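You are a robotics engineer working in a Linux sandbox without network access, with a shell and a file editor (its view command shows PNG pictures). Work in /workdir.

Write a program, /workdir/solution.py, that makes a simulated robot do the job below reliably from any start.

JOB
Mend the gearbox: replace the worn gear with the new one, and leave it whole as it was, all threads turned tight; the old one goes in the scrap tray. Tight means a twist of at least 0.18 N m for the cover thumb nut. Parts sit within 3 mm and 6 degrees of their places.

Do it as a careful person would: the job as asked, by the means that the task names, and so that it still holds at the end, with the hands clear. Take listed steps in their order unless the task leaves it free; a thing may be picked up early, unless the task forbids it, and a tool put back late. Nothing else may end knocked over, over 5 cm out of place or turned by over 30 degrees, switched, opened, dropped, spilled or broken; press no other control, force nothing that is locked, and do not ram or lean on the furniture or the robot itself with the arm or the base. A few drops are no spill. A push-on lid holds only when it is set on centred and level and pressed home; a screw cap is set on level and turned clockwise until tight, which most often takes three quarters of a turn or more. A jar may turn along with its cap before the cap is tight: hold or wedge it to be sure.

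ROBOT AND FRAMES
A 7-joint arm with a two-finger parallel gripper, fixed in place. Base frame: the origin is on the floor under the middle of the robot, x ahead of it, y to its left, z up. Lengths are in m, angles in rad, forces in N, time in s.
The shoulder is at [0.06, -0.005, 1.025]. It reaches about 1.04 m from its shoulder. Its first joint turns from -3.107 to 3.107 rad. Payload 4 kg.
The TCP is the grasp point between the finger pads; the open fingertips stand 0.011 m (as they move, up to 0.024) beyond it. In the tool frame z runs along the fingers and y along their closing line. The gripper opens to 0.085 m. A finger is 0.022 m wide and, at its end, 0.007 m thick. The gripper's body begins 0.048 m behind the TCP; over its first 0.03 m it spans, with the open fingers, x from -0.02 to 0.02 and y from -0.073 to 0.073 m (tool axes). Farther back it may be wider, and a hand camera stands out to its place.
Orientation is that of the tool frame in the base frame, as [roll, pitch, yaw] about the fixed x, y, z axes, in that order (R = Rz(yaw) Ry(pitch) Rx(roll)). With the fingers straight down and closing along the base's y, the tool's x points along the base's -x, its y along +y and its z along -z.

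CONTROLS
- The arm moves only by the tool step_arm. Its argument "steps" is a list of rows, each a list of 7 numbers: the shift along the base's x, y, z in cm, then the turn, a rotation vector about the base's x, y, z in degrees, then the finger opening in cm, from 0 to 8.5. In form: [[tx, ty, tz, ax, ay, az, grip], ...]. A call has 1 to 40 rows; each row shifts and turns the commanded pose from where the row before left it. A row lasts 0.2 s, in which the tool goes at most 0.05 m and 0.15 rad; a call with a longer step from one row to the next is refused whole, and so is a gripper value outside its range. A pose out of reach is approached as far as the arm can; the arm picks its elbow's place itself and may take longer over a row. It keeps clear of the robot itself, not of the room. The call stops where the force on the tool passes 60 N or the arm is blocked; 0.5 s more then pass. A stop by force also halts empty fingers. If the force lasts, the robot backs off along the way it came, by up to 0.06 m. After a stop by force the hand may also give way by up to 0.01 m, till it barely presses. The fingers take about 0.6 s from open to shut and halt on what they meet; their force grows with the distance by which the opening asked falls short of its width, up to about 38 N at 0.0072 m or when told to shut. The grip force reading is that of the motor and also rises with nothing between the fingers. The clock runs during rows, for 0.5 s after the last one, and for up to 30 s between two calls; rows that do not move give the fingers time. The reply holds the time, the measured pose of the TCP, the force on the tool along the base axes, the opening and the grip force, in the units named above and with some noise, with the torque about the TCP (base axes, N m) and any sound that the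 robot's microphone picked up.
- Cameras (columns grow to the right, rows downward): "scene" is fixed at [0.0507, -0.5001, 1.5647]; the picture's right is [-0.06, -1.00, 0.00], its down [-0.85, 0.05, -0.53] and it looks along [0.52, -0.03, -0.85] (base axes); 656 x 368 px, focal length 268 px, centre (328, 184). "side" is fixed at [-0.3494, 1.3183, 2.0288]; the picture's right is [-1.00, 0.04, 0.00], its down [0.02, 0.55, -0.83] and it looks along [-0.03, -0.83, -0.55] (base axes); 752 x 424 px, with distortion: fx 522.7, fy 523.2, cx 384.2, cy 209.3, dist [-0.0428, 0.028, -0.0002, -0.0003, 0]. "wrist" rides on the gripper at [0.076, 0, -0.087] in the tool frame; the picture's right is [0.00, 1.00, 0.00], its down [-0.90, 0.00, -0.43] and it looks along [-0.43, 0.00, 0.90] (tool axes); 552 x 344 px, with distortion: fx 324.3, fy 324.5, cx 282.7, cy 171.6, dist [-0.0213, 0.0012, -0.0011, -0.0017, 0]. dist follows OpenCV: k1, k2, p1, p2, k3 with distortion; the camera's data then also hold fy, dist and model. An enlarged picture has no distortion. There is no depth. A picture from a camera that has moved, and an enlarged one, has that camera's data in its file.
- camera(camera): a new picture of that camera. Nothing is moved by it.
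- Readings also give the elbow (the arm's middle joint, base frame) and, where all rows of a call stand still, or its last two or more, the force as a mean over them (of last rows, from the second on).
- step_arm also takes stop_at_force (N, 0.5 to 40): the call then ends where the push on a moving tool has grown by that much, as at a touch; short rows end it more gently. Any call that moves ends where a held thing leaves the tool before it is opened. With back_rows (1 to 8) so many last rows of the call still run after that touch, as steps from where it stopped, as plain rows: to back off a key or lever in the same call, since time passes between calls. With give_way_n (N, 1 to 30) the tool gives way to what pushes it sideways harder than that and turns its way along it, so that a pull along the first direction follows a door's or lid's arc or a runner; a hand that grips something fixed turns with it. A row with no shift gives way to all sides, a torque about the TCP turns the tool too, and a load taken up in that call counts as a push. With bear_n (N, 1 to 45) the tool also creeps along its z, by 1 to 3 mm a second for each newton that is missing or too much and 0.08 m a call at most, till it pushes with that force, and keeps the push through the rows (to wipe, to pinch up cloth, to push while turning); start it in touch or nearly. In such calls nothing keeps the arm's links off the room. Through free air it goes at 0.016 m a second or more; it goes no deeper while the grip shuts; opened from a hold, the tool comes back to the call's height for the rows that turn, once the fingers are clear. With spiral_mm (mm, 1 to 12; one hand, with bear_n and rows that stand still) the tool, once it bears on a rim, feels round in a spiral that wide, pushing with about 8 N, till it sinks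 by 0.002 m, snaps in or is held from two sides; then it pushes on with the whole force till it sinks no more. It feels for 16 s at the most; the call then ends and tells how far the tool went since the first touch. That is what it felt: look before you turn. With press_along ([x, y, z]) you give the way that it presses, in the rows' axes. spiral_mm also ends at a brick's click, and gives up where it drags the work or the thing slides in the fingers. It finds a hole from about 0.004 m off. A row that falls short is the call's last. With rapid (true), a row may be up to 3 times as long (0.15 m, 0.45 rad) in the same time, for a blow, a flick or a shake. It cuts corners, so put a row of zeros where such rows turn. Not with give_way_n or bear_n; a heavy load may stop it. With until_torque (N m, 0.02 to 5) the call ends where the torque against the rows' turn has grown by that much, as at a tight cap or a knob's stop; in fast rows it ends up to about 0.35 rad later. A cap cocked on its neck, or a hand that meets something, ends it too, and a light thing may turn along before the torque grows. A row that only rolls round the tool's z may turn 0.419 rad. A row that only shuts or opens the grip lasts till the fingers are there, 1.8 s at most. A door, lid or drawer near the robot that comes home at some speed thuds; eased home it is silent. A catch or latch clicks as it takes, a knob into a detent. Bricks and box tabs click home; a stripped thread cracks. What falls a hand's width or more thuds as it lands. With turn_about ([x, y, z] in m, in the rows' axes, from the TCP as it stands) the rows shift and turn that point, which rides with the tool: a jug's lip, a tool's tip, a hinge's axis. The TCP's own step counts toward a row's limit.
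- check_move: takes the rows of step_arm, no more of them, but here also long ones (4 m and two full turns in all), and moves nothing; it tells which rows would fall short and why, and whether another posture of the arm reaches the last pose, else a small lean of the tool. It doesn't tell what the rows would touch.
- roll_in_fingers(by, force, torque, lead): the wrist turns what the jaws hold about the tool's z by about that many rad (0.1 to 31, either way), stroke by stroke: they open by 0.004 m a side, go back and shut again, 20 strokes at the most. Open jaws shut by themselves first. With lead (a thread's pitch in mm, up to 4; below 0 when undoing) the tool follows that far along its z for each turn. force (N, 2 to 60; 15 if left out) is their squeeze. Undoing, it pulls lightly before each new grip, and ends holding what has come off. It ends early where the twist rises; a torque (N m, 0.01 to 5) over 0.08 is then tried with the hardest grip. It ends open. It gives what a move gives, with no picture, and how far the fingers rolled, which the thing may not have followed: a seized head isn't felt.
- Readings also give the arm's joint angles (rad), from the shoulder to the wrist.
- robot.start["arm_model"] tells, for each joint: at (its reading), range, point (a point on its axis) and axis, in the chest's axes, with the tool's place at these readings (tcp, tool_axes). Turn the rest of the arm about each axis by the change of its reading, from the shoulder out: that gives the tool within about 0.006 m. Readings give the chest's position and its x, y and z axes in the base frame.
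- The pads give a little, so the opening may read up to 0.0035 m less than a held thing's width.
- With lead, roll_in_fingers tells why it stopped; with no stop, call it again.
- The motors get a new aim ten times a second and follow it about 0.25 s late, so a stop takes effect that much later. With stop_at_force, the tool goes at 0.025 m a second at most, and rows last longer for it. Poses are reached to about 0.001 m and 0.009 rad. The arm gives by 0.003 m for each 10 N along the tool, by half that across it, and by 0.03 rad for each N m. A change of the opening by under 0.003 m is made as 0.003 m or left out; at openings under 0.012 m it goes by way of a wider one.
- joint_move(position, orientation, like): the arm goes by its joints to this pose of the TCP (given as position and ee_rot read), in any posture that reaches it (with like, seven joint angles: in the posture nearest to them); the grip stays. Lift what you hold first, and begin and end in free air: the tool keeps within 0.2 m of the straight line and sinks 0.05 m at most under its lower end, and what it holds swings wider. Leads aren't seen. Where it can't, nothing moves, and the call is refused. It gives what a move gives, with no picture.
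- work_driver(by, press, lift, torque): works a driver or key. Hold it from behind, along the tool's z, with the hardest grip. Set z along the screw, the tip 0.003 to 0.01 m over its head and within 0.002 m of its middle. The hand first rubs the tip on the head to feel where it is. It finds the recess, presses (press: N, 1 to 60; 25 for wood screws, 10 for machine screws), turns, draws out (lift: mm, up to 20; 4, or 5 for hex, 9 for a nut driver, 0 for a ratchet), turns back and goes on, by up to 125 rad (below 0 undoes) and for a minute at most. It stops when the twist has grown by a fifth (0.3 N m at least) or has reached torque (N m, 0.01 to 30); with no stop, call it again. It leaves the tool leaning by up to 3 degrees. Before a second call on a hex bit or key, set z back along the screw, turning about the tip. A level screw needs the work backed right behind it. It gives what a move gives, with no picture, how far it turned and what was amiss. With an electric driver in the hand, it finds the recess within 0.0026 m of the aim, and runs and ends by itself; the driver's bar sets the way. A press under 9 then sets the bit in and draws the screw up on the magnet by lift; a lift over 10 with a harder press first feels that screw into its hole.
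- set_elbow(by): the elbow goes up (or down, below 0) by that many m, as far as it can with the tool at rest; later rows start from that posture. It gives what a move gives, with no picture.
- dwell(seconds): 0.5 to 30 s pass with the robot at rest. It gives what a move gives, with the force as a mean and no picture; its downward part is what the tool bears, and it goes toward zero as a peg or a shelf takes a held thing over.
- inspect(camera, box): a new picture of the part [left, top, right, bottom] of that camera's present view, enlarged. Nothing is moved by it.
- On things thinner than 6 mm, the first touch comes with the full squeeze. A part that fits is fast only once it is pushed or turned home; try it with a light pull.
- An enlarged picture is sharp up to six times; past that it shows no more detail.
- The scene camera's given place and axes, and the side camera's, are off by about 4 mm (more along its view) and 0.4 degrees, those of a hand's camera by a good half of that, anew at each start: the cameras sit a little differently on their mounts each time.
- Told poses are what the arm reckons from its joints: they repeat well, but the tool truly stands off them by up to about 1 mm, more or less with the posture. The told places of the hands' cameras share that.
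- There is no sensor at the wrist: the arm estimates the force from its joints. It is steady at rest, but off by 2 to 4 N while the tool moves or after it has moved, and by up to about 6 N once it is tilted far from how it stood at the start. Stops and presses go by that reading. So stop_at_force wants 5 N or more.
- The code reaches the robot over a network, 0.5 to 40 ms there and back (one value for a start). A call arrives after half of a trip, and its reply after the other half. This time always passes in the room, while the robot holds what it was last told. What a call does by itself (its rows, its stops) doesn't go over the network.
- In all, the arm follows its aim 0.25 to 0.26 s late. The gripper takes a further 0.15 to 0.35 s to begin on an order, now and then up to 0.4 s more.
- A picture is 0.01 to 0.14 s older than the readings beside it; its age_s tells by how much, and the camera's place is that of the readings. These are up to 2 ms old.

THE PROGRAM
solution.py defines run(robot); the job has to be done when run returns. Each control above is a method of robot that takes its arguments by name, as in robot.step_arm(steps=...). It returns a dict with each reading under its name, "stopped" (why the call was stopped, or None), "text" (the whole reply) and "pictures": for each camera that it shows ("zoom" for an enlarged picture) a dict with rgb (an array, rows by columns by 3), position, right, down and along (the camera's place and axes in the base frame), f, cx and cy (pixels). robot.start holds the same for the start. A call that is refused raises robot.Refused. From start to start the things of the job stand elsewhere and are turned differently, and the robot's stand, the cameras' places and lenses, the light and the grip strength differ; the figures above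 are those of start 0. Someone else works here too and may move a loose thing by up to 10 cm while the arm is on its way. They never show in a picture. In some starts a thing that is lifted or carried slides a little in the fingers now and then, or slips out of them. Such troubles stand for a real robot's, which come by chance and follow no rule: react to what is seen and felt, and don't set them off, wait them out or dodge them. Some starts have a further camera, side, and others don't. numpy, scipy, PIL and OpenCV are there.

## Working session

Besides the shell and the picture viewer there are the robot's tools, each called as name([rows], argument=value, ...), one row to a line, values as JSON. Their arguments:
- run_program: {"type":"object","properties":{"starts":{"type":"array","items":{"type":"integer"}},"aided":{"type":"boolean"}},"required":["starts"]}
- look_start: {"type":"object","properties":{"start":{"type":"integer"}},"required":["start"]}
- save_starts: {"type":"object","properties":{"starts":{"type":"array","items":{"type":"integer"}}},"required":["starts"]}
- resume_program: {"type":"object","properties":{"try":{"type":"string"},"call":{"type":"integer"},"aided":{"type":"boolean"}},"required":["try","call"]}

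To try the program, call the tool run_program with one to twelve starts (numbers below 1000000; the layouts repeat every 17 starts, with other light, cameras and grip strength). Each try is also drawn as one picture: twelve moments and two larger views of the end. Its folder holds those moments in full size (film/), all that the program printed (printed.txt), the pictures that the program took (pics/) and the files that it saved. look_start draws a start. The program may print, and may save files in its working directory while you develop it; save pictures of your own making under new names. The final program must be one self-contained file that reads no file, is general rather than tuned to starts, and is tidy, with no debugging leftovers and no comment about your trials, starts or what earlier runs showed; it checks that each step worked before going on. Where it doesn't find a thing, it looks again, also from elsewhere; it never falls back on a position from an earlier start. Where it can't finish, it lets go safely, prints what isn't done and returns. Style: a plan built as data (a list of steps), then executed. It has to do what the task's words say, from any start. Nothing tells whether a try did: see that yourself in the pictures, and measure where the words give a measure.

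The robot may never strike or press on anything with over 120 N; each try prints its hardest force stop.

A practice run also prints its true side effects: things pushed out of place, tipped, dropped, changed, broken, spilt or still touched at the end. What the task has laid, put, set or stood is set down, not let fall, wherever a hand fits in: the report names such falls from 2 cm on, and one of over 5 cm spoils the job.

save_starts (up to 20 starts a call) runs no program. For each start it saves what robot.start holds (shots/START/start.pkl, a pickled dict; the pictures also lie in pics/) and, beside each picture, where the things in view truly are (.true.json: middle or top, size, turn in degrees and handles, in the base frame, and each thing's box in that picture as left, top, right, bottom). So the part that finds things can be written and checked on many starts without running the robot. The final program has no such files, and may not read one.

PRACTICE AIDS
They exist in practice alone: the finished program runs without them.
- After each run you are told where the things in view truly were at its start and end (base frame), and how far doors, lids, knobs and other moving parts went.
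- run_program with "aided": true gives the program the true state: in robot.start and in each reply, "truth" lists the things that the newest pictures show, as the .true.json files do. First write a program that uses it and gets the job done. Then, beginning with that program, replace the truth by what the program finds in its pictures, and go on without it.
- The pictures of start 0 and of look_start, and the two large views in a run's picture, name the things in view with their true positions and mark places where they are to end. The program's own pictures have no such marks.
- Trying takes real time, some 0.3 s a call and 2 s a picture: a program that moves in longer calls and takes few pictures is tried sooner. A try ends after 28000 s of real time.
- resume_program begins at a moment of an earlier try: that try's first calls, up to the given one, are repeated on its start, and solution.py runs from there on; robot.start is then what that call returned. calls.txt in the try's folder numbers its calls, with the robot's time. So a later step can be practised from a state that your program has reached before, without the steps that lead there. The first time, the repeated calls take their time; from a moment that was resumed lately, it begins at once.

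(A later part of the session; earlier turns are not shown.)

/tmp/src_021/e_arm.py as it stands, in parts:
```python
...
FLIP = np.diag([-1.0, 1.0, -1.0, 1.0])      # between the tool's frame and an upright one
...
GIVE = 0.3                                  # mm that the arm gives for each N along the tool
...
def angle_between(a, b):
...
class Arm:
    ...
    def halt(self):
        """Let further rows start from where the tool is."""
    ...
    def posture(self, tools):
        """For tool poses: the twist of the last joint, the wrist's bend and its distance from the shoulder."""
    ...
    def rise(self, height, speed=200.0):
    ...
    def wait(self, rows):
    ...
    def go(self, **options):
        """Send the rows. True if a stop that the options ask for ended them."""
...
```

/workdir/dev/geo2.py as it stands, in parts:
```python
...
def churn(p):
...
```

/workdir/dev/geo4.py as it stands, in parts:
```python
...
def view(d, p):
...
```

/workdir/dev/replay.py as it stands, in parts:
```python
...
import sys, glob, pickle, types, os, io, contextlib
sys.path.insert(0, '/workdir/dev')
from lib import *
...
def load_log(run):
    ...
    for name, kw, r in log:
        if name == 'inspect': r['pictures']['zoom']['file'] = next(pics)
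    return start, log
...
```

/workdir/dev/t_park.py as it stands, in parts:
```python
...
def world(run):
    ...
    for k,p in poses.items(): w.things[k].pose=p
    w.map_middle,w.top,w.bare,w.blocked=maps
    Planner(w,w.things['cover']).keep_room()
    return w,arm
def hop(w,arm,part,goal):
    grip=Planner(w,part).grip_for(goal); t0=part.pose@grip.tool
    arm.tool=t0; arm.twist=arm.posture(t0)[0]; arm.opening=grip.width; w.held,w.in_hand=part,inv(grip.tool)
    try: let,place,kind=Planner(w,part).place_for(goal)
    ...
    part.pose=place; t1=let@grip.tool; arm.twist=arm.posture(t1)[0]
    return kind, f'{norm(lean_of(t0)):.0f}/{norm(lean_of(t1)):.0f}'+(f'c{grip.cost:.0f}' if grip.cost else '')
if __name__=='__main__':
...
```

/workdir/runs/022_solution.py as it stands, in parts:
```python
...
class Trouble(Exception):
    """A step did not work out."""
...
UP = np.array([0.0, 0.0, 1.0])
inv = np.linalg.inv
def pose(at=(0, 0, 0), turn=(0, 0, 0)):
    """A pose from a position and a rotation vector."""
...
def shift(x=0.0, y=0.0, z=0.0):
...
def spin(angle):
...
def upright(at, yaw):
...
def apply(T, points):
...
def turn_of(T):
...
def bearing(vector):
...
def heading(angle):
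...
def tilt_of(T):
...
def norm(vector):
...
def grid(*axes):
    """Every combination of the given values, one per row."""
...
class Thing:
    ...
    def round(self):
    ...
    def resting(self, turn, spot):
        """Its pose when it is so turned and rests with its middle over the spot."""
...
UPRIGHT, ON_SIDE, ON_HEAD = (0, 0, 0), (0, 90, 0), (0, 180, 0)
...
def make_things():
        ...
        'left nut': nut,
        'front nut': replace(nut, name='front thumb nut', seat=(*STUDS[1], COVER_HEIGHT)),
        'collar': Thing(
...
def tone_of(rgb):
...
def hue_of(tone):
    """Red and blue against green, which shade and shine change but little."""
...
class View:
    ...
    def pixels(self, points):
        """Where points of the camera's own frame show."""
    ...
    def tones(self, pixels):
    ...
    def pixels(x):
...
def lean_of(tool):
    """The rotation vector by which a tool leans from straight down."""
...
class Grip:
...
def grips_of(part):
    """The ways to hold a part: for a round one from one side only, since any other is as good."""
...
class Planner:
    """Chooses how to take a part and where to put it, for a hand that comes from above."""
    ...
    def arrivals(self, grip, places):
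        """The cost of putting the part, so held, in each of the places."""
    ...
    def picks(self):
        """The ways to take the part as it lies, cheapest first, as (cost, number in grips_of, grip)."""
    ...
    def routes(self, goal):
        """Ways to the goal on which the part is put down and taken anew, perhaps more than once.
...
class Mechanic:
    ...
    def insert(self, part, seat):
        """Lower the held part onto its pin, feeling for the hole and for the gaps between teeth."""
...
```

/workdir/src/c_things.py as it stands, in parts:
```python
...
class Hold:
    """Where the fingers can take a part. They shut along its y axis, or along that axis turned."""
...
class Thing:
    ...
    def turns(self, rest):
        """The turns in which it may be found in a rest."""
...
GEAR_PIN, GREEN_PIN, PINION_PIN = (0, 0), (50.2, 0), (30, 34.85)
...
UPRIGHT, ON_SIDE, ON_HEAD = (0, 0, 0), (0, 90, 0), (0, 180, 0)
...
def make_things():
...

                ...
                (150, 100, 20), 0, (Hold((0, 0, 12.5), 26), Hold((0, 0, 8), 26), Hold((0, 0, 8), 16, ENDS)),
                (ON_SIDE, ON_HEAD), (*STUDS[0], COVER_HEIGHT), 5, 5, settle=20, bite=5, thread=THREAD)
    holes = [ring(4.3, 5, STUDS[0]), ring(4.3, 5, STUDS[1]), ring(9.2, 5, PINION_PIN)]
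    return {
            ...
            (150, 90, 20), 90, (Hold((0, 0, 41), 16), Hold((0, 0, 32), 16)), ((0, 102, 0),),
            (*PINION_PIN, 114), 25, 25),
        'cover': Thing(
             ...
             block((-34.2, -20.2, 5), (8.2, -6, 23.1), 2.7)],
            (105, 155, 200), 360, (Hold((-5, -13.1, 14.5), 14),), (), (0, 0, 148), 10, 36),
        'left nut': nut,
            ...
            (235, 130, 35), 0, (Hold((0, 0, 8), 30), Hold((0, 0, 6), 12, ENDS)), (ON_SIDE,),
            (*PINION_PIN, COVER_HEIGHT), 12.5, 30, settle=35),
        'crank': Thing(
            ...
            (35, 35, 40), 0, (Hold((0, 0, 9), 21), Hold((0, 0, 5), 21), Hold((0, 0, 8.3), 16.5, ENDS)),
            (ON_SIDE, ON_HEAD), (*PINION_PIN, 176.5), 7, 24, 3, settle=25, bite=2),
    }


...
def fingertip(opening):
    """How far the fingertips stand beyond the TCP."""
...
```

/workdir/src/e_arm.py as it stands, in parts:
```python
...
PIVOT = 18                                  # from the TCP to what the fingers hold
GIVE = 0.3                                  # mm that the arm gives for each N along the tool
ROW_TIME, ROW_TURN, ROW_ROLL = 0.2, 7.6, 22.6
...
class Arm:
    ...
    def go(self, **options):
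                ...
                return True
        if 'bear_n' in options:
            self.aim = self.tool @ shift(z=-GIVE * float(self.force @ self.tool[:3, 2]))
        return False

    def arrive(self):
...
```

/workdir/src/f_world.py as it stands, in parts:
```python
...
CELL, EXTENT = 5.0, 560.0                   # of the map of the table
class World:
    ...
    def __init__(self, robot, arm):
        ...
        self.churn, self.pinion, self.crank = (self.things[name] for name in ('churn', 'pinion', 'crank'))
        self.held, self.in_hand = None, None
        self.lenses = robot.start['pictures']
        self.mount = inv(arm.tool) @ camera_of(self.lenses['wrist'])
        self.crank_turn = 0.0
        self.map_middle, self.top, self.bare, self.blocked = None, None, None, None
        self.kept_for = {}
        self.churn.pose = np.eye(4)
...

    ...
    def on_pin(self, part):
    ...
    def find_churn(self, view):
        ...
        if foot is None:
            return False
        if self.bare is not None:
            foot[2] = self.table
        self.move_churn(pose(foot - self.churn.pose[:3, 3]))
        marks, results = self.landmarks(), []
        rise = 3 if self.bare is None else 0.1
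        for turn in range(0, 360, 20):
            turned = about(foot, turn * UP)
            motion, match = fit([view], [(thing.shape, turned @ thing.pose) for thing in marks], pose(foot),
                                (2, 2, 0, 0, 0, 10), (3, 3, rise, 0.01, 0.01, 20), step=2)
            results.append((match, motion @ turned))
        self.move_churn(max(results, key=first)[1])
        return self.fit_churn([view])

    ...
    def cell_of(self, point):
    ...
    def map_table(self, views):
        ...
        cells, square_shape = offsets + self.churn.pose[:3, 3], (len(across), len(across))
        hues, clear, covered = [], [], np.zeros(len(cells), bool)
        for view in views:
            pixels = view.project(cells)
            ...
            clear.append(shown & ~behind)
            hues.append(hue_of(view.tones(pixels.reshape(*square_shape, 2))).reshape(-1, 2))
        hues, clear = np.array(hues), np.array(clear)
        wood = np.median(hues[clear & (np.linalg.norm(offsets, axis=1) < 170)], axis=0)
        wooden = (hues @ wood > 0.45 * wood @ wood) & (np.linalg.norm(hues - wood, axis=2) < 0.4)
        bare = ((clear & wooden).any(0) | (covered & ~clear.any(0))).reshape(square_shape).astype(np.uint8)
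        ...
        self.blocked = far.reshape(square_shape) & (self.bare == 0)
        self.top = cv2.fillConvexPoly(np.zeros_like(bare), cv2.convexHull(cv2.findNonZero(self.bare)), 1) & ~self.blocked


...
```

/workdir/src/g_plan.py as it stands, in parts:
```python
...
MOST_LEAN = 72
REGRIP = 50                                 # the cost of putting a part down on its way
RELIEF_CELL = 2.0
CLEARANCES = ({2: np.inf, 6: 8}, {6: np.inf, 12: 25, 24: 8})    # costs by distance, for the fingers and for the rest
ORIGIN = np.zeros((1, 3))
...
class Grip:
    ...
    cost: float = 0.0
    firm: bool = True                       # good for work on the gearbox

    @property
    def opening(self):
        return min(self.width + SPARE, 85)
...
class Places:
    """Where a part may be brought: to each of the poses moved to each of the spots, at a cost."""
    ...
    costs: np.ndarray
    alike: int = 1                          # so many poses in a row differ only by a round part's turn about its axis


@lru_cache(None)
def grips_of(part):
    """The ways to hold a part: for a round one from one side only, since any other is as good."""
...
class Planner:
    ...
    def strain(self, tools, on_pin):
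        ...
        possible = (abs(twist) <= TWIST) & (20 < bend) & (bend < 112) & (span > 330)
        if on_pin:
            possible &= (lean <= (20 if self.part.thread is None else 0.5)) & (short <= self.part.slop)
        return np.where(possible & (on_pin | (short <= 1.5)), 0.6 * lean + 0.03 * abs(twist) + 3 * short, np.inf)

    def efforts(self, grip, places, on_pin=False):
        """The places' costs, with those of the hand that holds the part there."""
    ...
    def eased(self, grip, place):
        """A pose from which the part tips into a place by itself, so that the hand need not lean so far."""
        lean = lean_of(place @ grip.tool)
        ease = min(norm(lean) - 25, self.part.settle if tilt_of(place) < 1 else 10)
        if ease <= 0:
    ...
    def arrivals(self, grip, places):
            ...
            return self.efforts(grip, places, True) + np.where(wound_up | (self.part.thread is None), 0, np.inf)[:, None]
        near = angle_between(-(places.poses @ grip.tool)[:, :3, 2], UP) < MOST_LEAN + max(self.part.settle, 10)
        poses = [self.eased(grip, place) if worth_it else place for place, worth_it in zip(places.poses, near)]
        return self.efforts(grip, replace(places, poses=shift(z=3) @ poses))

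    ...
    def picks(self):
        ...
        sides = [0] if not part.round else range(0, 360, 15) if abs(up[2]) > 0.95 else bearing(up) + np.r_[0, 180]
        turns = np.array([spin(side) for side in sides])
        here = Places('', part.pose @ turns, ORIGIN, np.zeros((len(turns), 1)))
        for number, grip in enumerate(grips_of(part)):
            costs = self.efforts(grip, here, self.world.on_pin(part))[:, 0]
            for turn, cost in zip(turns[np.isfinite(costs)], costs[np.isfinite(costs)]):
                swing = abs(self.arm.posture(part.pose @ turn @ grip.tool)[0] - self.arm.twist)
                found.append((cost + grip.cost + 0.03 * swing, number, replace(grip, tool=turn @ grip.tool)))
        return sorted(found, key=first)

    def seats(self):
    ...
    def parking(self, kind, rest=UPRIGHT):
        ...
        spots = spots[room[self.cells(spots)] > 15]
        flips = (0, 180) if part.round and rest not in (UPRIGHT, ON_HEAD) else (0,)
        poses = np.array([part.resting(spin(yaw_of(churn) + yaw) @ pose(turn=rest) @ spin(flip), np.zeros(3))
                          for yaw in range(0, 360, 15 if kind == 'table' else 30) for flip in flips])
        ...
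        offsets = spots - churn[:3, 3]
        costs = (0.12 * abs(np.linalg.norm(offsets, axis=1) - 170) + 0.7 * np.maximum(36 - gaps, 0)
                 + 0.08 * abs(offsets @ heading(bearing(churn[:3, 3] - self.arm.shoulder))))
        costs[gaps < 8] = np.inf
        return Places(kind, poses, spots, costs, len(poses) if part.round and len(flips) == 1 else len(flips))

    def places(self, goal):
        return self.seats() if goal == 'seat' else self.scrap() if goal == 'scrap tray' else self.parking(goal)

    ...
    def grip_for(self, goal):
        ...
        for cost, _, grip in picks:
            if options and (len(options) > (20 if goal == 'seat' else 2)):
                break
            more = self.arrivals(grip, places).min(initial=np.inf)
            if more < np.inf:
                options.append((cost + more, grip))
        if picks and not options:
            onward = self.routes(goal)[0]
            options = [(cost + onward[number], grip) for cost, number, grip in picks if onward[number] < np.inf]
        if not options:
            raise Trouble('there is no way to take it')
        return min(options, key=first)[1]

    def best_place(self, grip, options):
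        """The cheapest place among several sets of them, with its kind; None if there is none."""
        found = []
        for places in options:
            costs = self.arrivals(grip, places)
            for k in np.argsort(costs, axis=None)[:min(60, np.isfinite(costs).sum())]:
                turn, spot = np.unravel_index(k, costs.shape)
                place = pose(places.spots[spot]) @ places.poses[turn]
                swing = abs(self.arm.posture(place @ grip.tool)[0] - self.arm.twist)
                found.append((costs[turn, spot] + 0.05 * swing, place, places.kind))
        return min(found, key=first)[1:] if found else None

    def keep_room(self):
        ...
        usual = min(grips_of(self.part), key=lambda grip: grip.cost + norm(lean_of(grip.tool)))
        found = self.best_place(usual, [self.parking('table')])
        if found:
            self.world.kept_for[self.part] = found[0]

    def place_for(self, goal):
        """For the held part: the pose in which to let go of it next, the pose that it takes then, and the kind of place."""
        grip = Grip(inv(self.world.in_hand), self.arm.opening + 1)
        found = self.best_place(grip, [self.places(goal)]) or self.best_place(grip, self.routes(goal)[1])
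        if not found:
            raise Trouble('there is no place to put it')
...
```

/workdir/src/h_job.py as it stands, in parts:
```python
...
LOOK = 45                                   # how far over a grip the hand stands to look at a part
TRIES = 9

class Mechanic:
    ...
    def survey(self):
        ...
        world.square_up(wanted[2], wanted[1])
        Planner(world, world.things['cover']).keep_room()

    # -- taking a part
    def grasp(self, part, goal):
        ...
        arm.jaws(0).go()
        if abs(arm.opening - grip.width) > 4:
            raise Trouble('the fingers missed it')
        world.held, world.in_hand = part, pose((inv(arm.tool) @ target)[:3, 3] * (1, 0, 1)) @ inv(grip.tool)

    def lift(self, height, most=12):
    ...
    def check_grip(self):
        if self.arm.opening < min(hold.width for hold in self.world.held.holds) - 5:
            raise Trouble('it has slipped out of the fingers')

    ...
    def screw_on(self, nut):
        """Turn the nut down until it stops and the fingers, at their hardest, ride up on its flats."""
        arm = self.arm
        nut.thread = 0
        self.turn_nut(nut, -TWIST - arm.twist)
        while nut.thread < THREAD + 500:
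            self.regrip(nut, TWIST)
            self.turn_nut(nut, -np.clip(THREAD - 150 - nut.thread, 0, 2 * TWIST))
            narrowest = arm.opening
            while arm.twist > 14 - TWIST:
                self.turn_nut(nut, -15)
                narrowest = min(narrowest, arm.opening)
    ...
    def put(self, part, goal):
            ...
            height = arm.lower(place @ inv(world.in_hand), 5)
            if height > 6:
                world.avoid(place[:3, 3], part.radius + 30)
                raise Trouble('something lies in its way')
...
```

```bash
cd /workdir; ls runs/022_start26/pics | grep png | awk -F_ '$1>=141 && $1<=160' | tr '\n' ' '; python - <<'E'
import glob,cv2,numpy as np,os
def g(r,n): return cv2.resize(cv2.imread(f'/workdir/runs/022_start{r}/pics/{n:03d}_zoom.png'),(552,344))
ims=[g(26,143),g(26,145),g(26,148),g(26,149),g(26,156),g(26,157)]
cv2.imwrite('/tmp/a.png',np.vstack([np.hstack(ims[:3]),np.hstack(ims[3:])]))
E
grep -h -A3 "press_cap" runs/022_start{8,13,18}/trace.txt | grep step | cut -c1-190 | sed 's/  */ /g'
```

```text
141_zoom.png 142_zoom.png 147_zoom.png 152_zoom.png 154_zoom.png 155_zoom.png 160_zoom.png  310 714.9 step 8 {'bear_n': 26} [ 31. 35.3 202.1] err [ 0.6 -0.8 -2.3] F [2.8, 2.3, 25.5] T -0.08 o 20.8 q7 -8 snap
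 311 715.8 step 2 [ 31.2 35.3 202.1] err [-0.3 -0.1 -0.1] F [3.0, -0.6, 13.5] T -0.08 o 20.8 q7 -8 
 311 720.6 step 8 {'bear_n': 26} [ 30.2 35.1 202.3] err [ 0.2 -0.7 3.3] F [-0.4, 5.4, 25.3] T 0.16 o 20.8 q7 30 snap
 312 721.5 step 2 [ 30.3 35.3 202.3] err [ 0. -0.1 -0.2] F [0.5, 2.6, 15.5] T 0.15 o 20.8 q7 30 
 306 726.3 step 8 {'bear_n': 26} [ 29.3 34.9 202.5] err [ 0.9 0.1 -2. ] F [-2.5, 2.3, 24.4] T 0.02 o 20.8 q7 18 snap
 307 727.3 step 2 [ 29.2 34.8 202.5] err [-0.1 0.2 -0.5] F [-1.6, -0.5, 15.2] T 0.01 o 20.8 q7 18 [ WARN:0@0.016] global loadsave.cpp:275 findDecoder imread_('/workdir/runs/022_start26/pics/143_zoom.png'): can't open/read file: check file path/integrity
Traceback (most recent call last):
  File "<stdin>", line 3, in <module>
  File "<stdin>", line 2, in g
cv2.error: OpenCV(4.12.0) /io/opencv/modules/imgproc/src/resize.cpp:4208: error: (-215:Assertion failed) !ssize.empty() in function 'resize'
```

View /tmp/a.png

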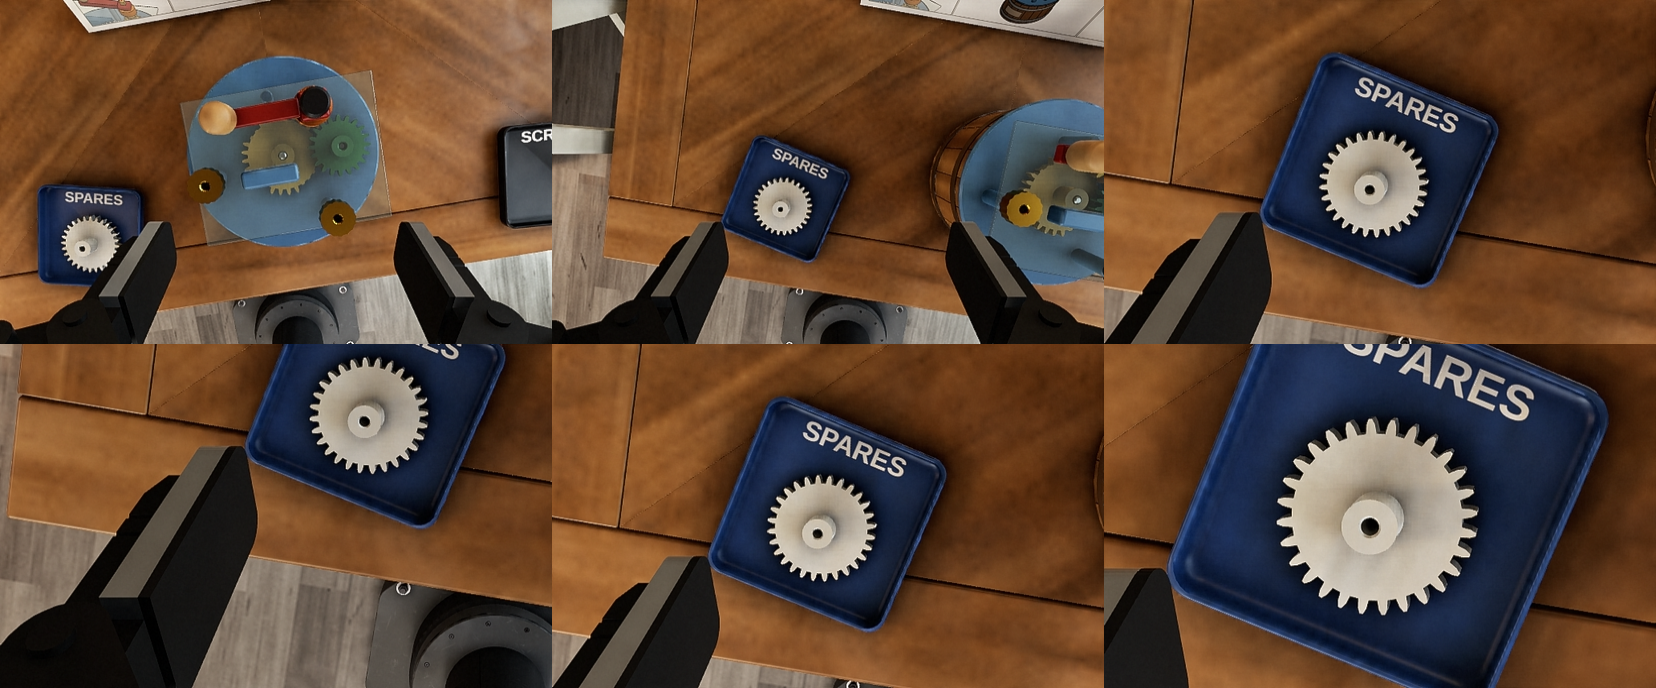

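```bash
cd /workdir; cat > dev/calls.py <<'E'
"""calls.py RUN n n n ... : montage of the pictures of these calls"""
import sys; sys.path.insert(0,'/workdir/dev')
from replay import *
start,log=load_log(sys.argv[1]); ims=[]
for n in sys.argv[2:]:
    im=cv2.resize(cv2.imread(log[int(n)-1][2]['pictures']['zoom']['file']),(460,287),interpolation=cv2.INTER_AREA)
    cv2.putText(im,n,(4,18),0,0.6,(255,255,255),2); ims.append(im)
while len(ims)>3 and len(ims)%3: ims.append(ims[0]*0)
cv2.imwrite('/tmp/a.png',np.vstack([np.hstack(ims[i:i+3]) for i in range(0,len(ims),3)]))
E
python dev/calls.py 022_start26 143 145 148 149 156 157 && echo ok
```

```text
ok
```

View /tmp/a.png

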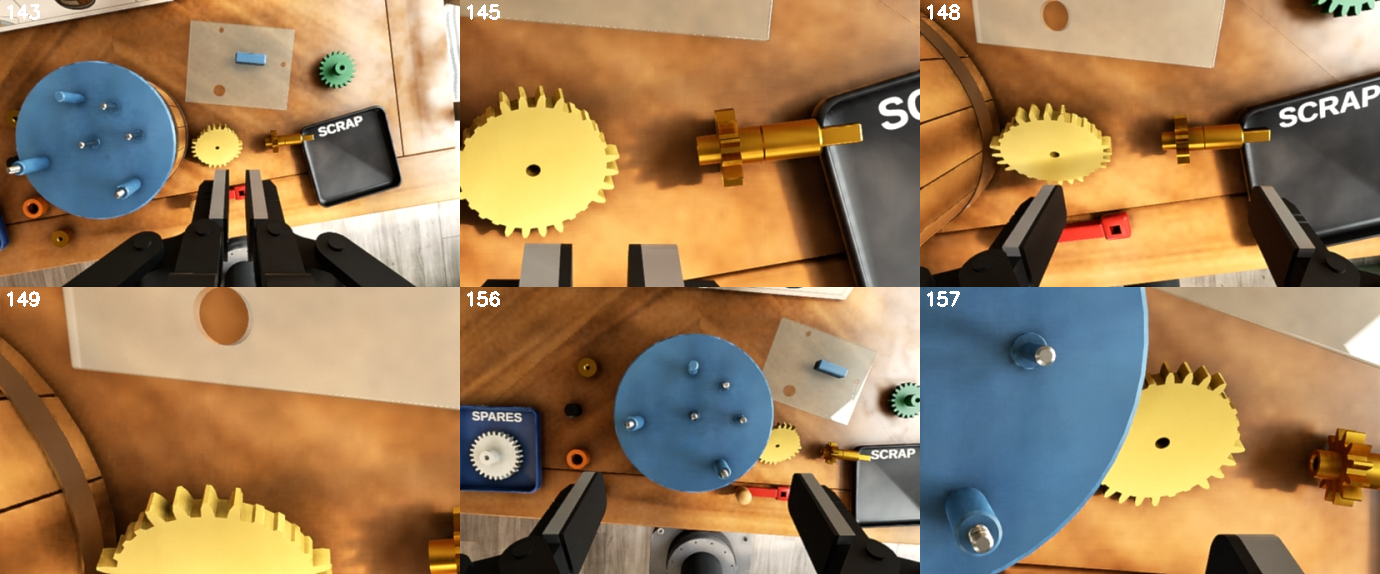

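```bash
cd /workdir; export OMP_NUM_THREADS=1 OPENBLAS_NUM_THREADS=1; cat > /tmp/dbg.py <<'E'
import sys; sys.path.insert(0,'/workdir/dev')
from t_park import *
w,arm=world('022_start22')
for n in 'cap','crank','collar': hop(w,arm,w.things[n],'table')
part=w.things['front nut']
part.pose=part.resting(pose(turn=ON_HEAD),apply(w.churn.pose,(165,56,0)))
P=Planner(w,part); t=time.time(); onward,st=P.routes('seat'); print(time.time()-t)
G=grips_of(part)
for s,r in zip(st,part.steady_rests): print(r,s.costs.min(),np.isfinite(s.costs).any(0).sum(),len(s.spots))
o=sorted([(c+onward[n],c,n,g) for c,n,g in P.picks()],key=first)[:3]
for tot,c,n,g in o:
    print(round(tot),round(c),n,g.cost,g.width,lean_of(part.pose@g.tool).round())
    for gg in G[n], g, Grip(g.tool,g.width+1):
        print('   ',[round(float(P.arrivals(gg,s).min()),1) for s in st],[round(float(P.arrivals(gg,replace(s,costs=s.costs*0+0 if 0 else np.zeros_like(s.costs))).min()),1) for s in st])
E
python /tmp/dbg.py
```

```text
13.527106523513794
(0, 0, 0) 82.38453765244725 79 119
(0, 90, 0) 187.0080949512211 102 119
(0, 180, 0) 352.4951936516408 74 119
295 60 161 32.0 26 [-10. -36.   0.]
    [inf, 235.1, 371.2] [inf, 25.5, 16.5]
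    [inf, inf, 378.7] [inf, inf, 16.5]
    [inf, inf, 378.7] [inf, inf, 16.5]
295 60 161 32.0 26 [  0. -38.   0.]
    [inf, 235.1, 371.2] [inf, 25.5, 16.5]
    [inf, 236.5, 371.2] [inf, 25.5, 16.5]
    [inf, 236.5, 371.2] [inf, 25.5, 16.5]
296 60 161 32.0 26 [ 10. -36.   0.]
    [inf, 235.1, 371.2] [inf, 25.5, 16.5]
    [inf, inf, 378.7] [inf, inf, 16.5]
    [inf, inf, 378.7] [inf, inf, 16.5]
```

```bash
cd /workdir; cp -r src /tmp/src_022; cat > /tmp/sub.py <<'E'
def sub(f,a,b):
    f='/workdir/'+f; s=open(f).read(); assert s.count(a)==1,(f,a,s.count(a)); open(f,'w').write(s.replace(a,b))
E
python - <<'E'
import sys; sys.path.insert(0,'/tmp')
from sub import sub
# planner
sub('src/g_plan.py','''    firm: bool = True                       # good for work on the gearbox
''','''    firm: bool = True                       # good for work on the gearbox
    rough: bool = False                     # good only for getting the part into the open
    side: float = 0.0                       # how far round a round part it is from the same grip in grips_of
''')
sub('src/g_plan.py','''    alike: int = 1                          # so many poses in a row differ only by a round part's turn about its axis
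''','''    alike: int = 1                          # so many poses in a row differ only by a round part's turn about its axis

    def poses_for(self, grip):
        return self.poses if self.kind == 'seat' else self.poses @ spin(-grip.side)
''')
sub('src/g_plan.py','''        near = angle_between(-(places.poses @ grip.tool)[:, :3, 2], UP) < MOST_LEAN + max(self.part.settle, 10)
        poses = [self.eased(grip, place) if worth_it else place for place, worth_it in zip(places.poses, near)]
''','''        poses = places.poses_for(grip)
        near = angle_between(-(poses @ grip.tool)[:, :3, 2], UP) < MOST_LEAN + max(self.part.settle, EASE)
        poses = [self.eased(grip, place) if worth_it else place for place, worth_it in zip(poses, near)]
''')
sub('src/g_plan.py','''self.part.settle if tilt_of(place) < 1 else 10)''','''self.part.settle if tilt_of(place) < 1 else EASE)''')
sub('src/g_plan.py','''REGRIP = 50 ''','''EASE = 12                                   # from how far a tilt any part drops back into its rest
REGRIP = 50 ''')
sub('src/g_plan.py','''        turns = np.array([spin(side) for side in sides])
        here = Places('', part.pose @ turns, ORIGIN, np.zeros((len(turns), 1)))
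        for number, grip in enumerate(grips_of(part)):
            costs = self.efforts(grip, here, self.world.on_pin(part))[:, 0]
            for turn, cost in zip(turns[np.isfinite(costs)], costs[np.isfinite(costs)]):
                swing = abs(self.arm.posture(part.pose @ turn @ grip.tool)[0] - self.arm.twist)
                found.append((cost + grip.cost + 0.03 * swing, number, replace(grip, tool=turn @ grip.tool)))
        return sorted(found, key=first)
''','''        here = Places('', part.pose @ [spin(side) for side in sides], ORIGIN, np.zeros((len(sides), 1)))
        for number, grip in enumerate(grips_of(part)):
            for side, cost in zip(sides, self.efforts(grip, here, self.world.on_pin(part))[:, 0]):
                if cost < np.inf:
                    turned = replace(grip, tool=spin(side) @ grip.tool, side=side)
                    swing = abs(self.arm.posture(part.pose @ turned.tool)[0] - self.arm.twist)
                    found.append((cost + grip.cost + 0.03 * swing, number, turned))
        return sorted(found, key=first)

    def pinches(self):
        """Rough grips across the part, however it lies, cheapest first, as (cost, grip)."""
        part, found = self.part, []
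        skin, here = apply(part.pose, part.skin), Places('', part.pose[None], ORIGIN, np.zeros((1, 1)))
        for centre in apply(part.pose, [part.middle, *(hold.centre for hold in part.holds)]):
            for yaw, pitch in grid(np.arange(0, 360, 15), np.arange(-45, 46, 7.5)):
                frame = upright(centre, yaw) @ pose(turn=(0, pitch, 0)) @ FLIP
                depth = min(12, (centre[2] - skin[:, 2].min() - 2 - 11 * abs(frame[2, 0])) / -frame[2, 2])
                points = apply(inv(frame), skin)
                across = points[(abs(points[:, 0]) < 11) & (points[:, 2] < depth), 1]
                width = np.ptp(across) if len(across) else 0
                if 6 < width < 79 and depth > 0:
                    tool = frame @ shift(y=across.min() + width / 2, z=depth - fingertip(width))
                    grip = Grip(inv(part.pose) @ tool, width, firm=False, rough=True)
                    found.append((self.efforts(grip, here)[0, 0] + 0.2 * width - depth, grip))
        return sorted((option for option in found if option[0] < np.inf), key=first)
''')
sub('src/g_plan.py','''        flips = (0, 180) if part.round and rest not in (UPRIGHT, ON_HEAD) else (0,)
''','''        flips = (0, 180) if part.round and abs(pose(turn=rest)[2, 2]) < 0.999 else (0,)
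''')
sub('src/g_plan.py','''        costs = (0.12 * abs(np.linalg.norm(offsets, axis=1) - 170) + 0.7 * np.maximum(36 - gaps, 0)
                 + 0.08 * abs(offsets @ heading(bearing(churn[:3, 3] - self.arm.shoulder))))
''','''        outward = offsets @ heading(bearing(churn[:3, 3] - self.arm.shoulder))
        brink = np.maximum(170 - np.array([self.world.inland[self.world.cell_of(spot)] for spot in spots]), 0)
        costs = (0.12 * abs(np.linalg.norm(offsets, axis=1) - 175) + 0.7 * np.maximum(36 - gaps, 0)
                 + 0.04 * abs(outward) + (0.2 if part.round else 0.03) * brink)
''')
sub('src/g_plan.py','''    def places(self, goal):
''','''    def open_ground(self):
        """Way stations where the part lies as it does now."""
        return self.parking('way station', turn_of(self.part.pose))

    def places(self, goal):
''')
sub('src/g_plan.py','''        if not options:
            raise Trouble('there is no way to take it')
        return min(options, key=first)[1]
''','''        if not options:
            places = self.open_ground()
            options = [(cost + self.arrivals(grip, places).min(initial=np.inf), grip)
                       for cost, grip in self.pinches()[:20]]
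        cost, grip = min(options, key=first, default=(np.inf, None))
        if cost == np.inf:
            raise Trouble('there is no way to take it')
        return grip
''')
sub('src/g_plan.py','''                place = pose(places.spots[spot]) @ places.poses[turn]
''','''                place = pose(places.spots[spot]) @ places.poses_for(grip)[turn]
''')
sub('src/g_plan.py','''        """For the held part: the pose in which to let go of it next, the pose that it takes then, and the kind of place."""
        grip = Grip(inv(self.world.in_hand), self.arm.opening + 1)
        found = self.best_place(grip, [self.places(goal)]) or self.best_place(grip, self.routes(goal)[1])
''','''        """For the held part: the pose in which to let go of it, the pose that it then takes, and the kind of place."""
        grip = replace(self.world.grip, tool=inv(self.world.in_hand))
        found = None
        if not grip.rough:
            found = self.best_place(grip, [self.places(goal)]) or self.best_place(grip, self.routes(goal)[1])
        found = found or self.best_place(grip, [self.open_ground()])
''')
# world
sub('src/f_world.py','''        self.held, self.in_hand = None, None
''','''        self.held, self.grip, self.in_hand = None, None, None
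''')
sub('src/f_world.py','''        self.map_middle, self.top, self.bare, self.blocked = None, None, None, None
''','''        self.map_middle = self.wood = self.bare = self.blocked = self.top = self.inland = None
''')
sub('src/f_world.py','''        hues, clear, covered = [], [], np.zeros(len(cells), bool)
''','''        colours, clear, covered = [], [], np.zeros(len(cells), bool)
''')
sub('src/f_world.py','''            hues.append(hue_of(view.tones(pixels.reshape(*square_shape, 2))).reshape(-1, 2))
        hues, clear = np.array(hues), np.array(clear)
        wood = np.median(hues[clear & (np.linalg.norm(offsets, axis=1) < 170)], axis=0)
''','''            colours.append(view.colours(pixels.reshape(*square_shape, 2)).reshape(-1, 3))
        colours, clear = np.array(colours), np.array(clear)
        self.wood = np.median(colours[clear & (np.linalg.norm(offsets, axis=1) < 170)], axis=0)
        hues, wood = hue_of(tone_of(colours)), hue_of(tone_of(self.wood))
''')
sub('src/f_world.py','''        self.top = cv2.fillConvexPoly(np.zeros_like(bare), cv2.convexHull(cv2.findNonZero(self.bare)), 1) & ~self.blocked
''','''        whole = cv2.fillConvexPoly(np.zeros_like(bare), cv2.convexHull(cv2.findNonZero(self.bare)), 1)
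        self.top, self.inland = whole & ~self.blocked, CELL * cv2.distanceTransform(whole, cv2.DIST_L2, 5)
''')
# arm
sub('src/e_arm.py','''        if 'bear_n' in options:
            self.aim = self.tool @ shift(z=-GIVE * float(self.force @ self.tool[:3, 2]))
        return False
''','''        return False

    def press(self, force):
        """Press straight down, then ease off again. True if something snapped in."""
        self.wait(8).go(bear_n=force, press_along=[0, 0, -1])
        snapped = 'snap' in self.heard
        for _ in range(5):
            if self.force[2] > 4:
                self.halt()
                self.rise(GIVE * self.force[2], 25).go()
        self.halt()
        return snapped
''')
sub('src/e_arm.py','GIVE = 0.3                                  # mm that the arm gives for each N along the tool','GIVE = 0.6                                  # mm that the arm gives for each N of push')
sub('src/h_job.py','''        arm = self.arm
        for force in 26, 34, 45:
            arm.wait(8).go(bear_n=force)
            snapped = 'snap' in arm.heard
            arm.rise(GIVE * force, 25).go()
            if snapped:
                return
        raise Trouble('it does not snap on')
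''','''        if not any(self.arm.press(force) for force in (26, 34, 45)):
            raise Trouble('it does not snap on')
''')
sub('src/h_job.py','''        if abs(arm.opening - grip.width) > 4:
            raise Trouble('the fingers missed it')
        world.held, world.in_hand = part, pose((inv(arm.tool) @ target)[:3, 3] * (1, 0, 1)) @ inv(grip.tool)
''','''        if abs(arm.opening - grip.width) > (grip.width - 3 if grip.rough else 4):
            raise Trouble('the fingers missed it')
        world.held, world.grip = part, grip
        world.in_hand = pose((inv(arm.tool) @ target)[:3, 3] * (1, 0, 1)) @ inv(grip.tool)
''')
sub('src/h_job.py','''        if self.arm.opening < min(hold.width for hold in self.world.held.holds) - 5:
''','''        if self.arm.opening < 3:
''')
sub('src/h_job.py','''            if height > 6:
''','''            if height > (25 if world.grip.rough else 6):
''')
sub('src/h_job.py','TRIES = 9','TRIES = 12')
sub('src/c_things.py','''(105, 155, 200), 360, (Hold((-5, -13.1, 14.5), 14),), (), (0, 0, 148), 10, 36),''','''(105, 155, 200), 360, (Hold((-5, -13.1, 14.5), 14), Hold((-13, -13.1, 14.5), 42, (0, 0, 90))), (),
            (0, 0, 148), 10, 36),''')
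sub('src/c_things.py','settle=20, bite=5','settle=45, bite=5')
sub('src/c_things.py','12.5, 30, settle=35','12.5, 30, settle=45')
sub('src/c_things.py','settle=25, bite=2','settle=30, bite=2')
# dev
sub('dev/t_park.py',"w.map_middle,w.top,w.bare,w.blocked=maps\n","w.map_middle,w.top,w.bare,w.blocked=maps\n    w.inland=CELL*cv2.distanceTransform(cv2.fillConvexPoly(np.zeros_like(w.bare), cv2.convexHull(cv2.findNonZero(w.bare)), 1), cv2.DIST_L2, 5)\n")
sub('dev/t_park.py',"w.held,w.in_hand=part,inv(grip.tool)","w.held,w.in_hand,w.grip=part,inv(grip.tool),grip")
sub('dev/t_park.py',"+(f'c{grip.cost:.0f}' if grip.cost else '')","+(f'c{grip.cost:.0f}' if grip.cost else '')+'R'*grip.rough")
E
export OMP_NUM_THREADS=1 OPENBLAS_NUM_THREADS=1
(OUT=/tmp/b.png python dev/t_park.py 022_start{8,11,12,13,15,22} > /tmp/p.txt 2>&1 &) ; timeout 570 python dev/t_drop.py 021_start0 | cut -c1-700; cat /tmp/p.txt
```

```text
start0 ['front nut', 'table'] (0, 0, 0) [91. 72.] ['FAIL nogrip'] 1s
start0 ['pinion', 'seat'] (0, 102, 0) [126. -27.] ['way15/15R', 'way15/15R', 'way15/15R', 'way15/15R', 'way15/15R', 'FAIL loop'] 7s
022_start8 cap:1/0 crank:3/0 9s
022_start11 cap:1/0 crank:2/0 8s
022_start12 cap:1/0 crank:3/0 8s
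022_start13 cap:1/0 crank:3/0 8s
022_start15 cap:1/0 crank:3/0 10s
022_start22 cap:7/8 crank:3/0 collar:7/8 pinion:7/8 pinion:8/7 collar:8/7 cap:8/7 7s
```

View /tmp/b.png

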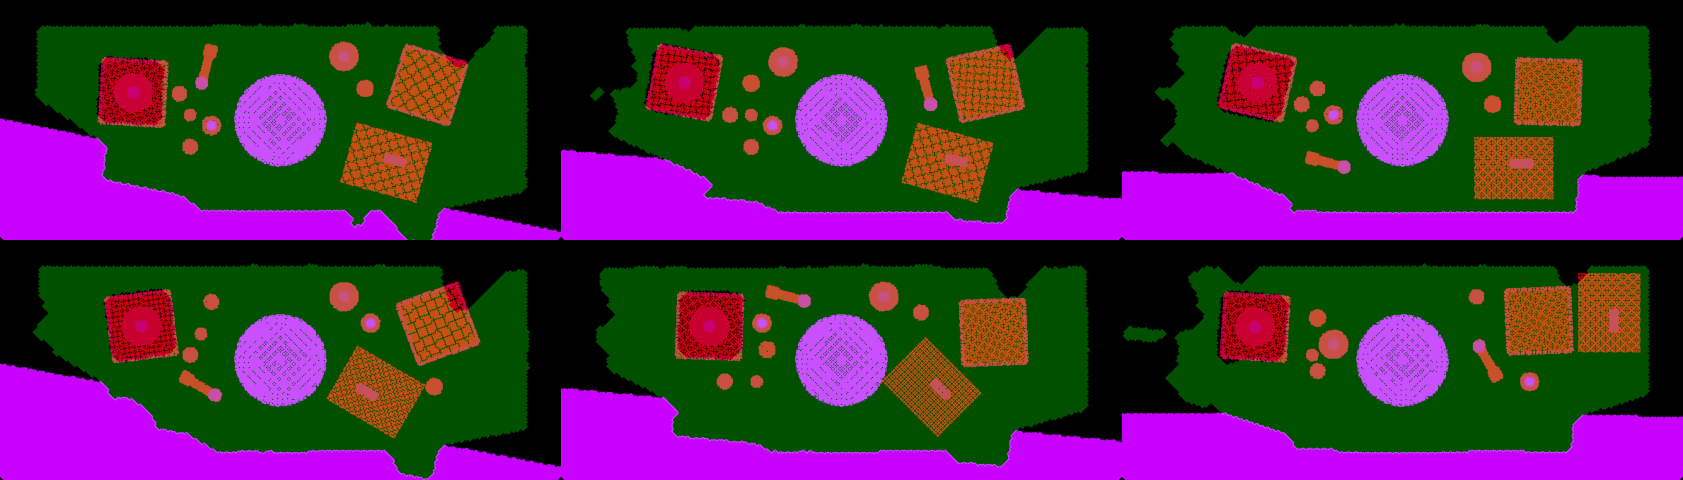

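```bash
cd /workdir; python - <<'E'
import sys; sys.path.insert(0,'/tmp')
from sub import sub
sub('src/f_world.py','''        self.top, self.inland = whole & ~self.blocked, CELL * cv2.distanceTransform(whole, cv2.DIST_L2, 5)
''','''        self.top = whole & ~self.blocked
        self.inland = CELL * cv2.distanceTransform(whole | self.blocked, cv2.DIST_L2, 5)
''')
sub('dev/t_park.py',"cv2.findNonZero(w.bare)), 1), cv2","cv2.findNonZero(w.bare)), 1)|w.blocked, cv2")
sub('src/g_plan.py','''+ 0.7 * np.maximum(36 - gaps, 0)
                 + 0.04 * abs(outward) + (0.2 if part.round else 0.03) * brink)''','''+ 0.9 * np.maximum(40 - gaps, 0)
                 + 0.04 * abs(outward) + (0.17 if part.round else 0.03) * brink)''')
sub('src/g_plan.py','''        if on_pin:
            possible &= (lean <= (20 if self.part.thread is None else 0.5)) & (short <= self.part.slop)
        return np.where(possible & (on_pin | (short <= 1.5)), 0.6 * lean + 0.03 * abs(twist) + 3 * short, np.inf)
''','''        possible &= short <= (self.part.slop if on_pin else 1.5)
        costs = 0.6 * lean + 0.03 * abs(twist) + 3 * short
        if on_pin:
            possible &= lean <= (MOST_LEAN if self.part.thread is None else 0.5)
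            costs += 2 * AWKWARD * (lean > 20)
        return np.where(possible, costs, np.inf)
''')
sub('src/g_plan.py','''RELIEF_CELL = 2.0''','''AWKWARD = 150                               # the cost from which a way is compared with roundabout ones
RELIEF_CELL = 2.0''')
sub('src/g_plan.py','''            if options and (len(options) > (20 if goal == 'seat' else 2)):
                break
            more = self.arrivals(grip, places).min(initial=np.inf)
            if more < np.inf:
                options.append((cost + more, grip))
        if picks and not options:
            onward = self.routes(goal)[0]
            options = [(cost + onward[number], grip) for cost, number, grip in picks if onward[number] < np.inf]
''','''            if len(options) > (20 if goal == 'seat' else 2):
                break
            more = self.arrivals(grip, places).min(initial=np.inf)
            if more < AWKWARD:
                options.append((cost + more, grip))
        if picks and not options:
            onward = self.routes(goal)[0]
            options = [(cost + onward[number], grip) for cost, number, grip in picks if onward[number] < np.inf]
''')
sub('src/g_plan.py','''        """The cheapest place among several sets of them, with its kind; None if there is none."""
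        found = []
''','''        """The cheapest place among several sets of them, as (cost, pose, kind)."""
        found = [(np.inf, None, None)]
''')
sub('src/g_plan.py','''        return min(found, key=first)[1:] if found else None
''','''        return min(found, key=first)
''')
sub('src/g_plan.py','''        found = self.best_place(usual, [self.parking('table')])
        if found:
            self.world.kept_for[self.part] = found[0]
''','''        _, place, kind = self.best_place(usual, [self.parking('table')])
        if kind:
            self.world.kept_for[self.part] = place
''')
sub('src/g_plan.py','''        found = None
        if not grip.rough:
            found = self.best_place(grip, [self.places(goal)]) or self.best_place(grip, self.routes(goal)[1])
        found = found or self.best_place(grip, [self.open_ground()])
        if not found:
            raise Trouble('there is no place to put it')
        place, kind = found
''','''        cost, place, kind = self.best_place(grip, [] if grip.rough else [self.places(goal)])
        if cost > AWKWARD and not grip.rough:
            cost, place, kind = self.best_place(grip, [self.places(goal), *self.routes(goal)[1]])
        if not kind:
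            cost, place, kind = self.best_place(grip, [self.open_ground()])
        if not kind:
            raise Trouble('there is no place to put it')
''')
sub('src/c_things.py','''            (*PINION_PIN, 114), 25, 25),''','''            (*PINION_PIN, 114), 25, 25, settle=6),''')
E
export OMP_NUM_THREADS=1 OPENBLAS_NUM_THREADS=1
(SEED=1 timeout 3000 python dev/t_drop.py 022_start22 022_start8 > /tmp/d1.txt 2>&1 &) ; OUT=/tmp/b.png python dev/t_park.py 022_start{8,11,12,13,15,22}; V=1 ONLY=pinion timeout 450 python dev/t_drop.py 021_start0 022_start11 022_start12 022_start13| cut -c1-300
```

```text
022_start8 cap:1/0 crank:3/0 12s
022_start11 cap:1/0 crank:2/0 9s
022_start12 cap:1/0 crank:3/0 9s
022_start13 cap:1/0 crank:3/0 green gear:8/7 10s
022_start15 cap:1/0 crank:3/0 11s
022_start22 cap:7/8 crank:3/0 collar:7/8 pinion:7/8 pinion:8/7 collar:8/7 cap:8/7 11s
start0 ['pinion', 'table'] (0, 0, 0) [113.  38.] ['tab8/8'] 1s
start0 ['pinion', 'table'] (0, 102, 0) [145.   2.] ['way7/7R', 'tab27/69'] 2s
start0 ['pinion', 'seat'] (0, 0, 0) [ 80. 111.] ['FAIL nogrip'] 1s
start0 ['pinion', 'seat'] (0, 102, 0) [84. 69.] ['FAIL nogrip'] 1s
start11 ['pinion', 'table'] (0, 0, 0) [141.  33.] ['tab0/0'] 1s
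start11 ['pinion', 'table'] (0, 102, 0) [123. -39.] ['way15/15R', 'way4/5c10', 'tab27/69'] 23s
start11 ['pinion', 'seat'] (0, 0, 0) [122.  32.] ['sea0/0'] 0s
start11 ['pinion', 'seat'] (0, 102, 0) [104. -16.] ['way30/25R', 'way27/69', 'sea0/0'] 13s
start12 ['pinion', 'table'] (0, 0, 0) [115. -89.] ['tab0/0'] 1s
start12 ['pinion', 'table'] (0, 102, 0) [ 110. -132.] ['way3/3', 'tab27/69'] 21s
start12 ['pinion', 'seat'] (0, 0, 0) [  77. -110.] ['sea8/7'] 1s
start12 ['pinion', 'seat'] (0, 102, 0) [ 142. -110.] ['way35/62c10', 'sea0/0'] 13s
start13 ['pinion', 'table'] (0, 0, 0) [ -67. -114.] ['tab15/15'] 1s
start13 ['pinion', 'table'] (0, 102, 0) [-132.  -90.] ['way0/0R', 'way7/8R', 'way8/8R', 'way8/7R', 'way8/8R', 'FAIL loop'] 5s
start13 ['pinion', 'seat'] (0, 0, 0) [-83. -98.] ['sea0/0'] 0s
start13 ['pinion', 'seat'] (0, 102, 0) [ -50. -104.] ['way30/25R', 'way27/69', 'sea0/0'] 10s
pinion (0, 0) 7/8; pinion (0, 102) 6/8; 
```

View /tmp/b.png

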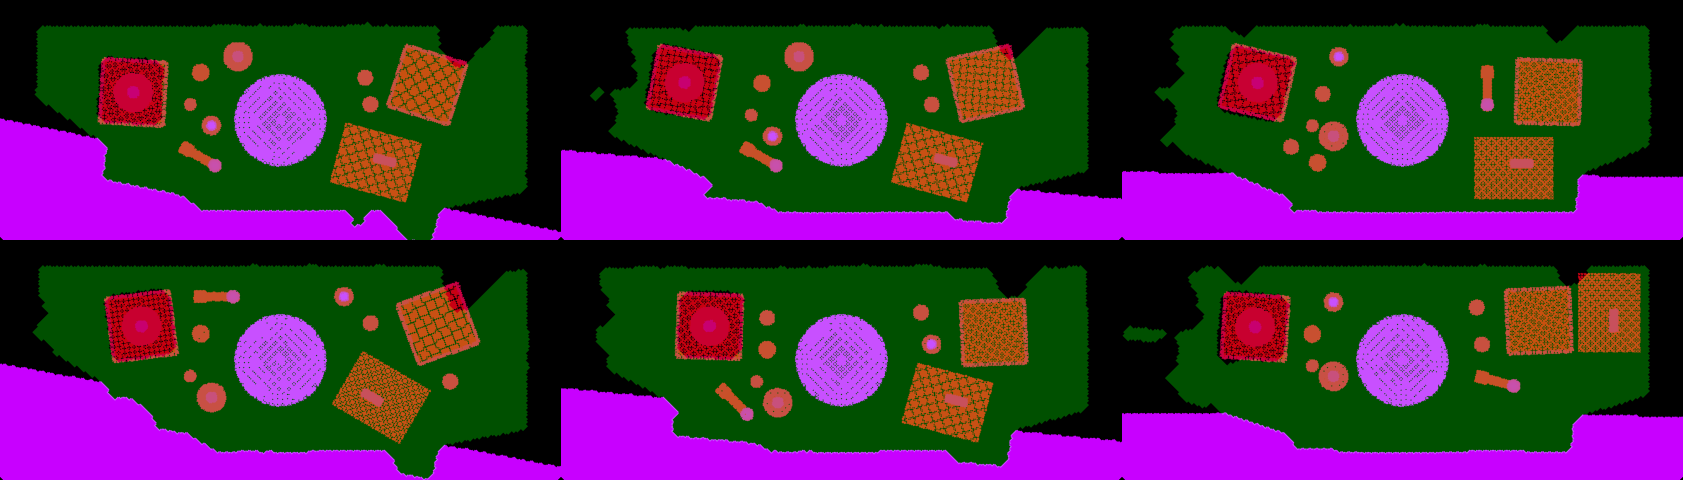

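```bash
cd /workdir; python - <<'E'
import sys; sys.path.insert(0,'/tmp')
from sub import sub
sub('src/g_plan.py','''        """Way stations where the part lies as it does now."""
        return self.parking('way station', turn_of(self.part.pose))
''','''        """Spots for the part lying as it does now."""
        return self.parking('table', turn_of(self.part.pose))
''')
sub('src/h_job.py','''        Planner(world, world.things['cover']).keep_room()
''','''        for name in 'cover', 'pinion':
            Planner(world, world.things[name]).keep_room()
''')
sub('dev/t_park.py',"    Planner(w,w.things['cover']).keep_room()\n","    for n in 'cover','pinion': Planner(w,w.things[n]).keep_room()\n")
E
export OMP_NUM_THREADS=1 OPENBLAS_NUM_THREADS=1
cat > /tmp/dbg.py <<'E'
import sys; sys.path.insert(0,'/workdir/dev')
from t_park import *
ims=[]
for run in '021_start0','022_start22','022_start8':
  w,arm=world(run)
  for k,t in w.things.items():
    if t.holds and k not in('new gear',): t.pose=None
  for name in 'front nut',:
    part=w.things[name]; im=np.zeros((21,31,3),np.uint8)
    for i,y in enumerate(range(180,-221,-20)):
      for j,x in enumerate(range(0,301,20)):
        if math.hypot(x,y)<102 or y<-180: continue
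        part.pose=upright(apply(w.churn.pose,(x,y,0)),0); P=Planner(w,part) if j==0 or 'P' not in dir() or P.world is not w else P
        p=P.picks(); im[i,15+j]=(0,255-min(200,p[0][0]*4),0) if p else (0,200,255) if P.pinches() else (0,0,255)
    ims.append(cv2.resize(im[:,14:],None,fx=14,fy=14,interpolation=0))
cv2.imwrite('/tmp/b.png',np.hstack(ims))
E
time timeout 570 python /tmp/dbg.py; cat /tmp/d1.txt | cut -c1-900
```

```text
start22 ['cap', 'table'] (0, 90, 0) [103.  33.] ['FAIL nogrip'] 1s
start22 ['collar', 'table'] (0, 0, 0) [-109.   68.] ['FAIL nogrip'] 1s
start22 ['green gear', 'seat'] (0, 90, 0) [-121.   35.] ['way0/0R', 'way0/0R', 'way0/0R', 'way0/0R', 'way53/25c20', 'FAIL loop'] 15s
start22 ['pinion', 'seat'] (0, 0, 0) [-67.  93.] ['FAIL nogrip'] 2s
start22 ['pinion', 'seat'] (0, 102, 0) [-140.   63.] ['way30/25R', 'way23/23R', 'way22/22R', 'way15/15R', 'way15/15R', 'FAIL loop'] 6s
real	6m31.323s
user	6m23.776s
sys	0m0.213s
```

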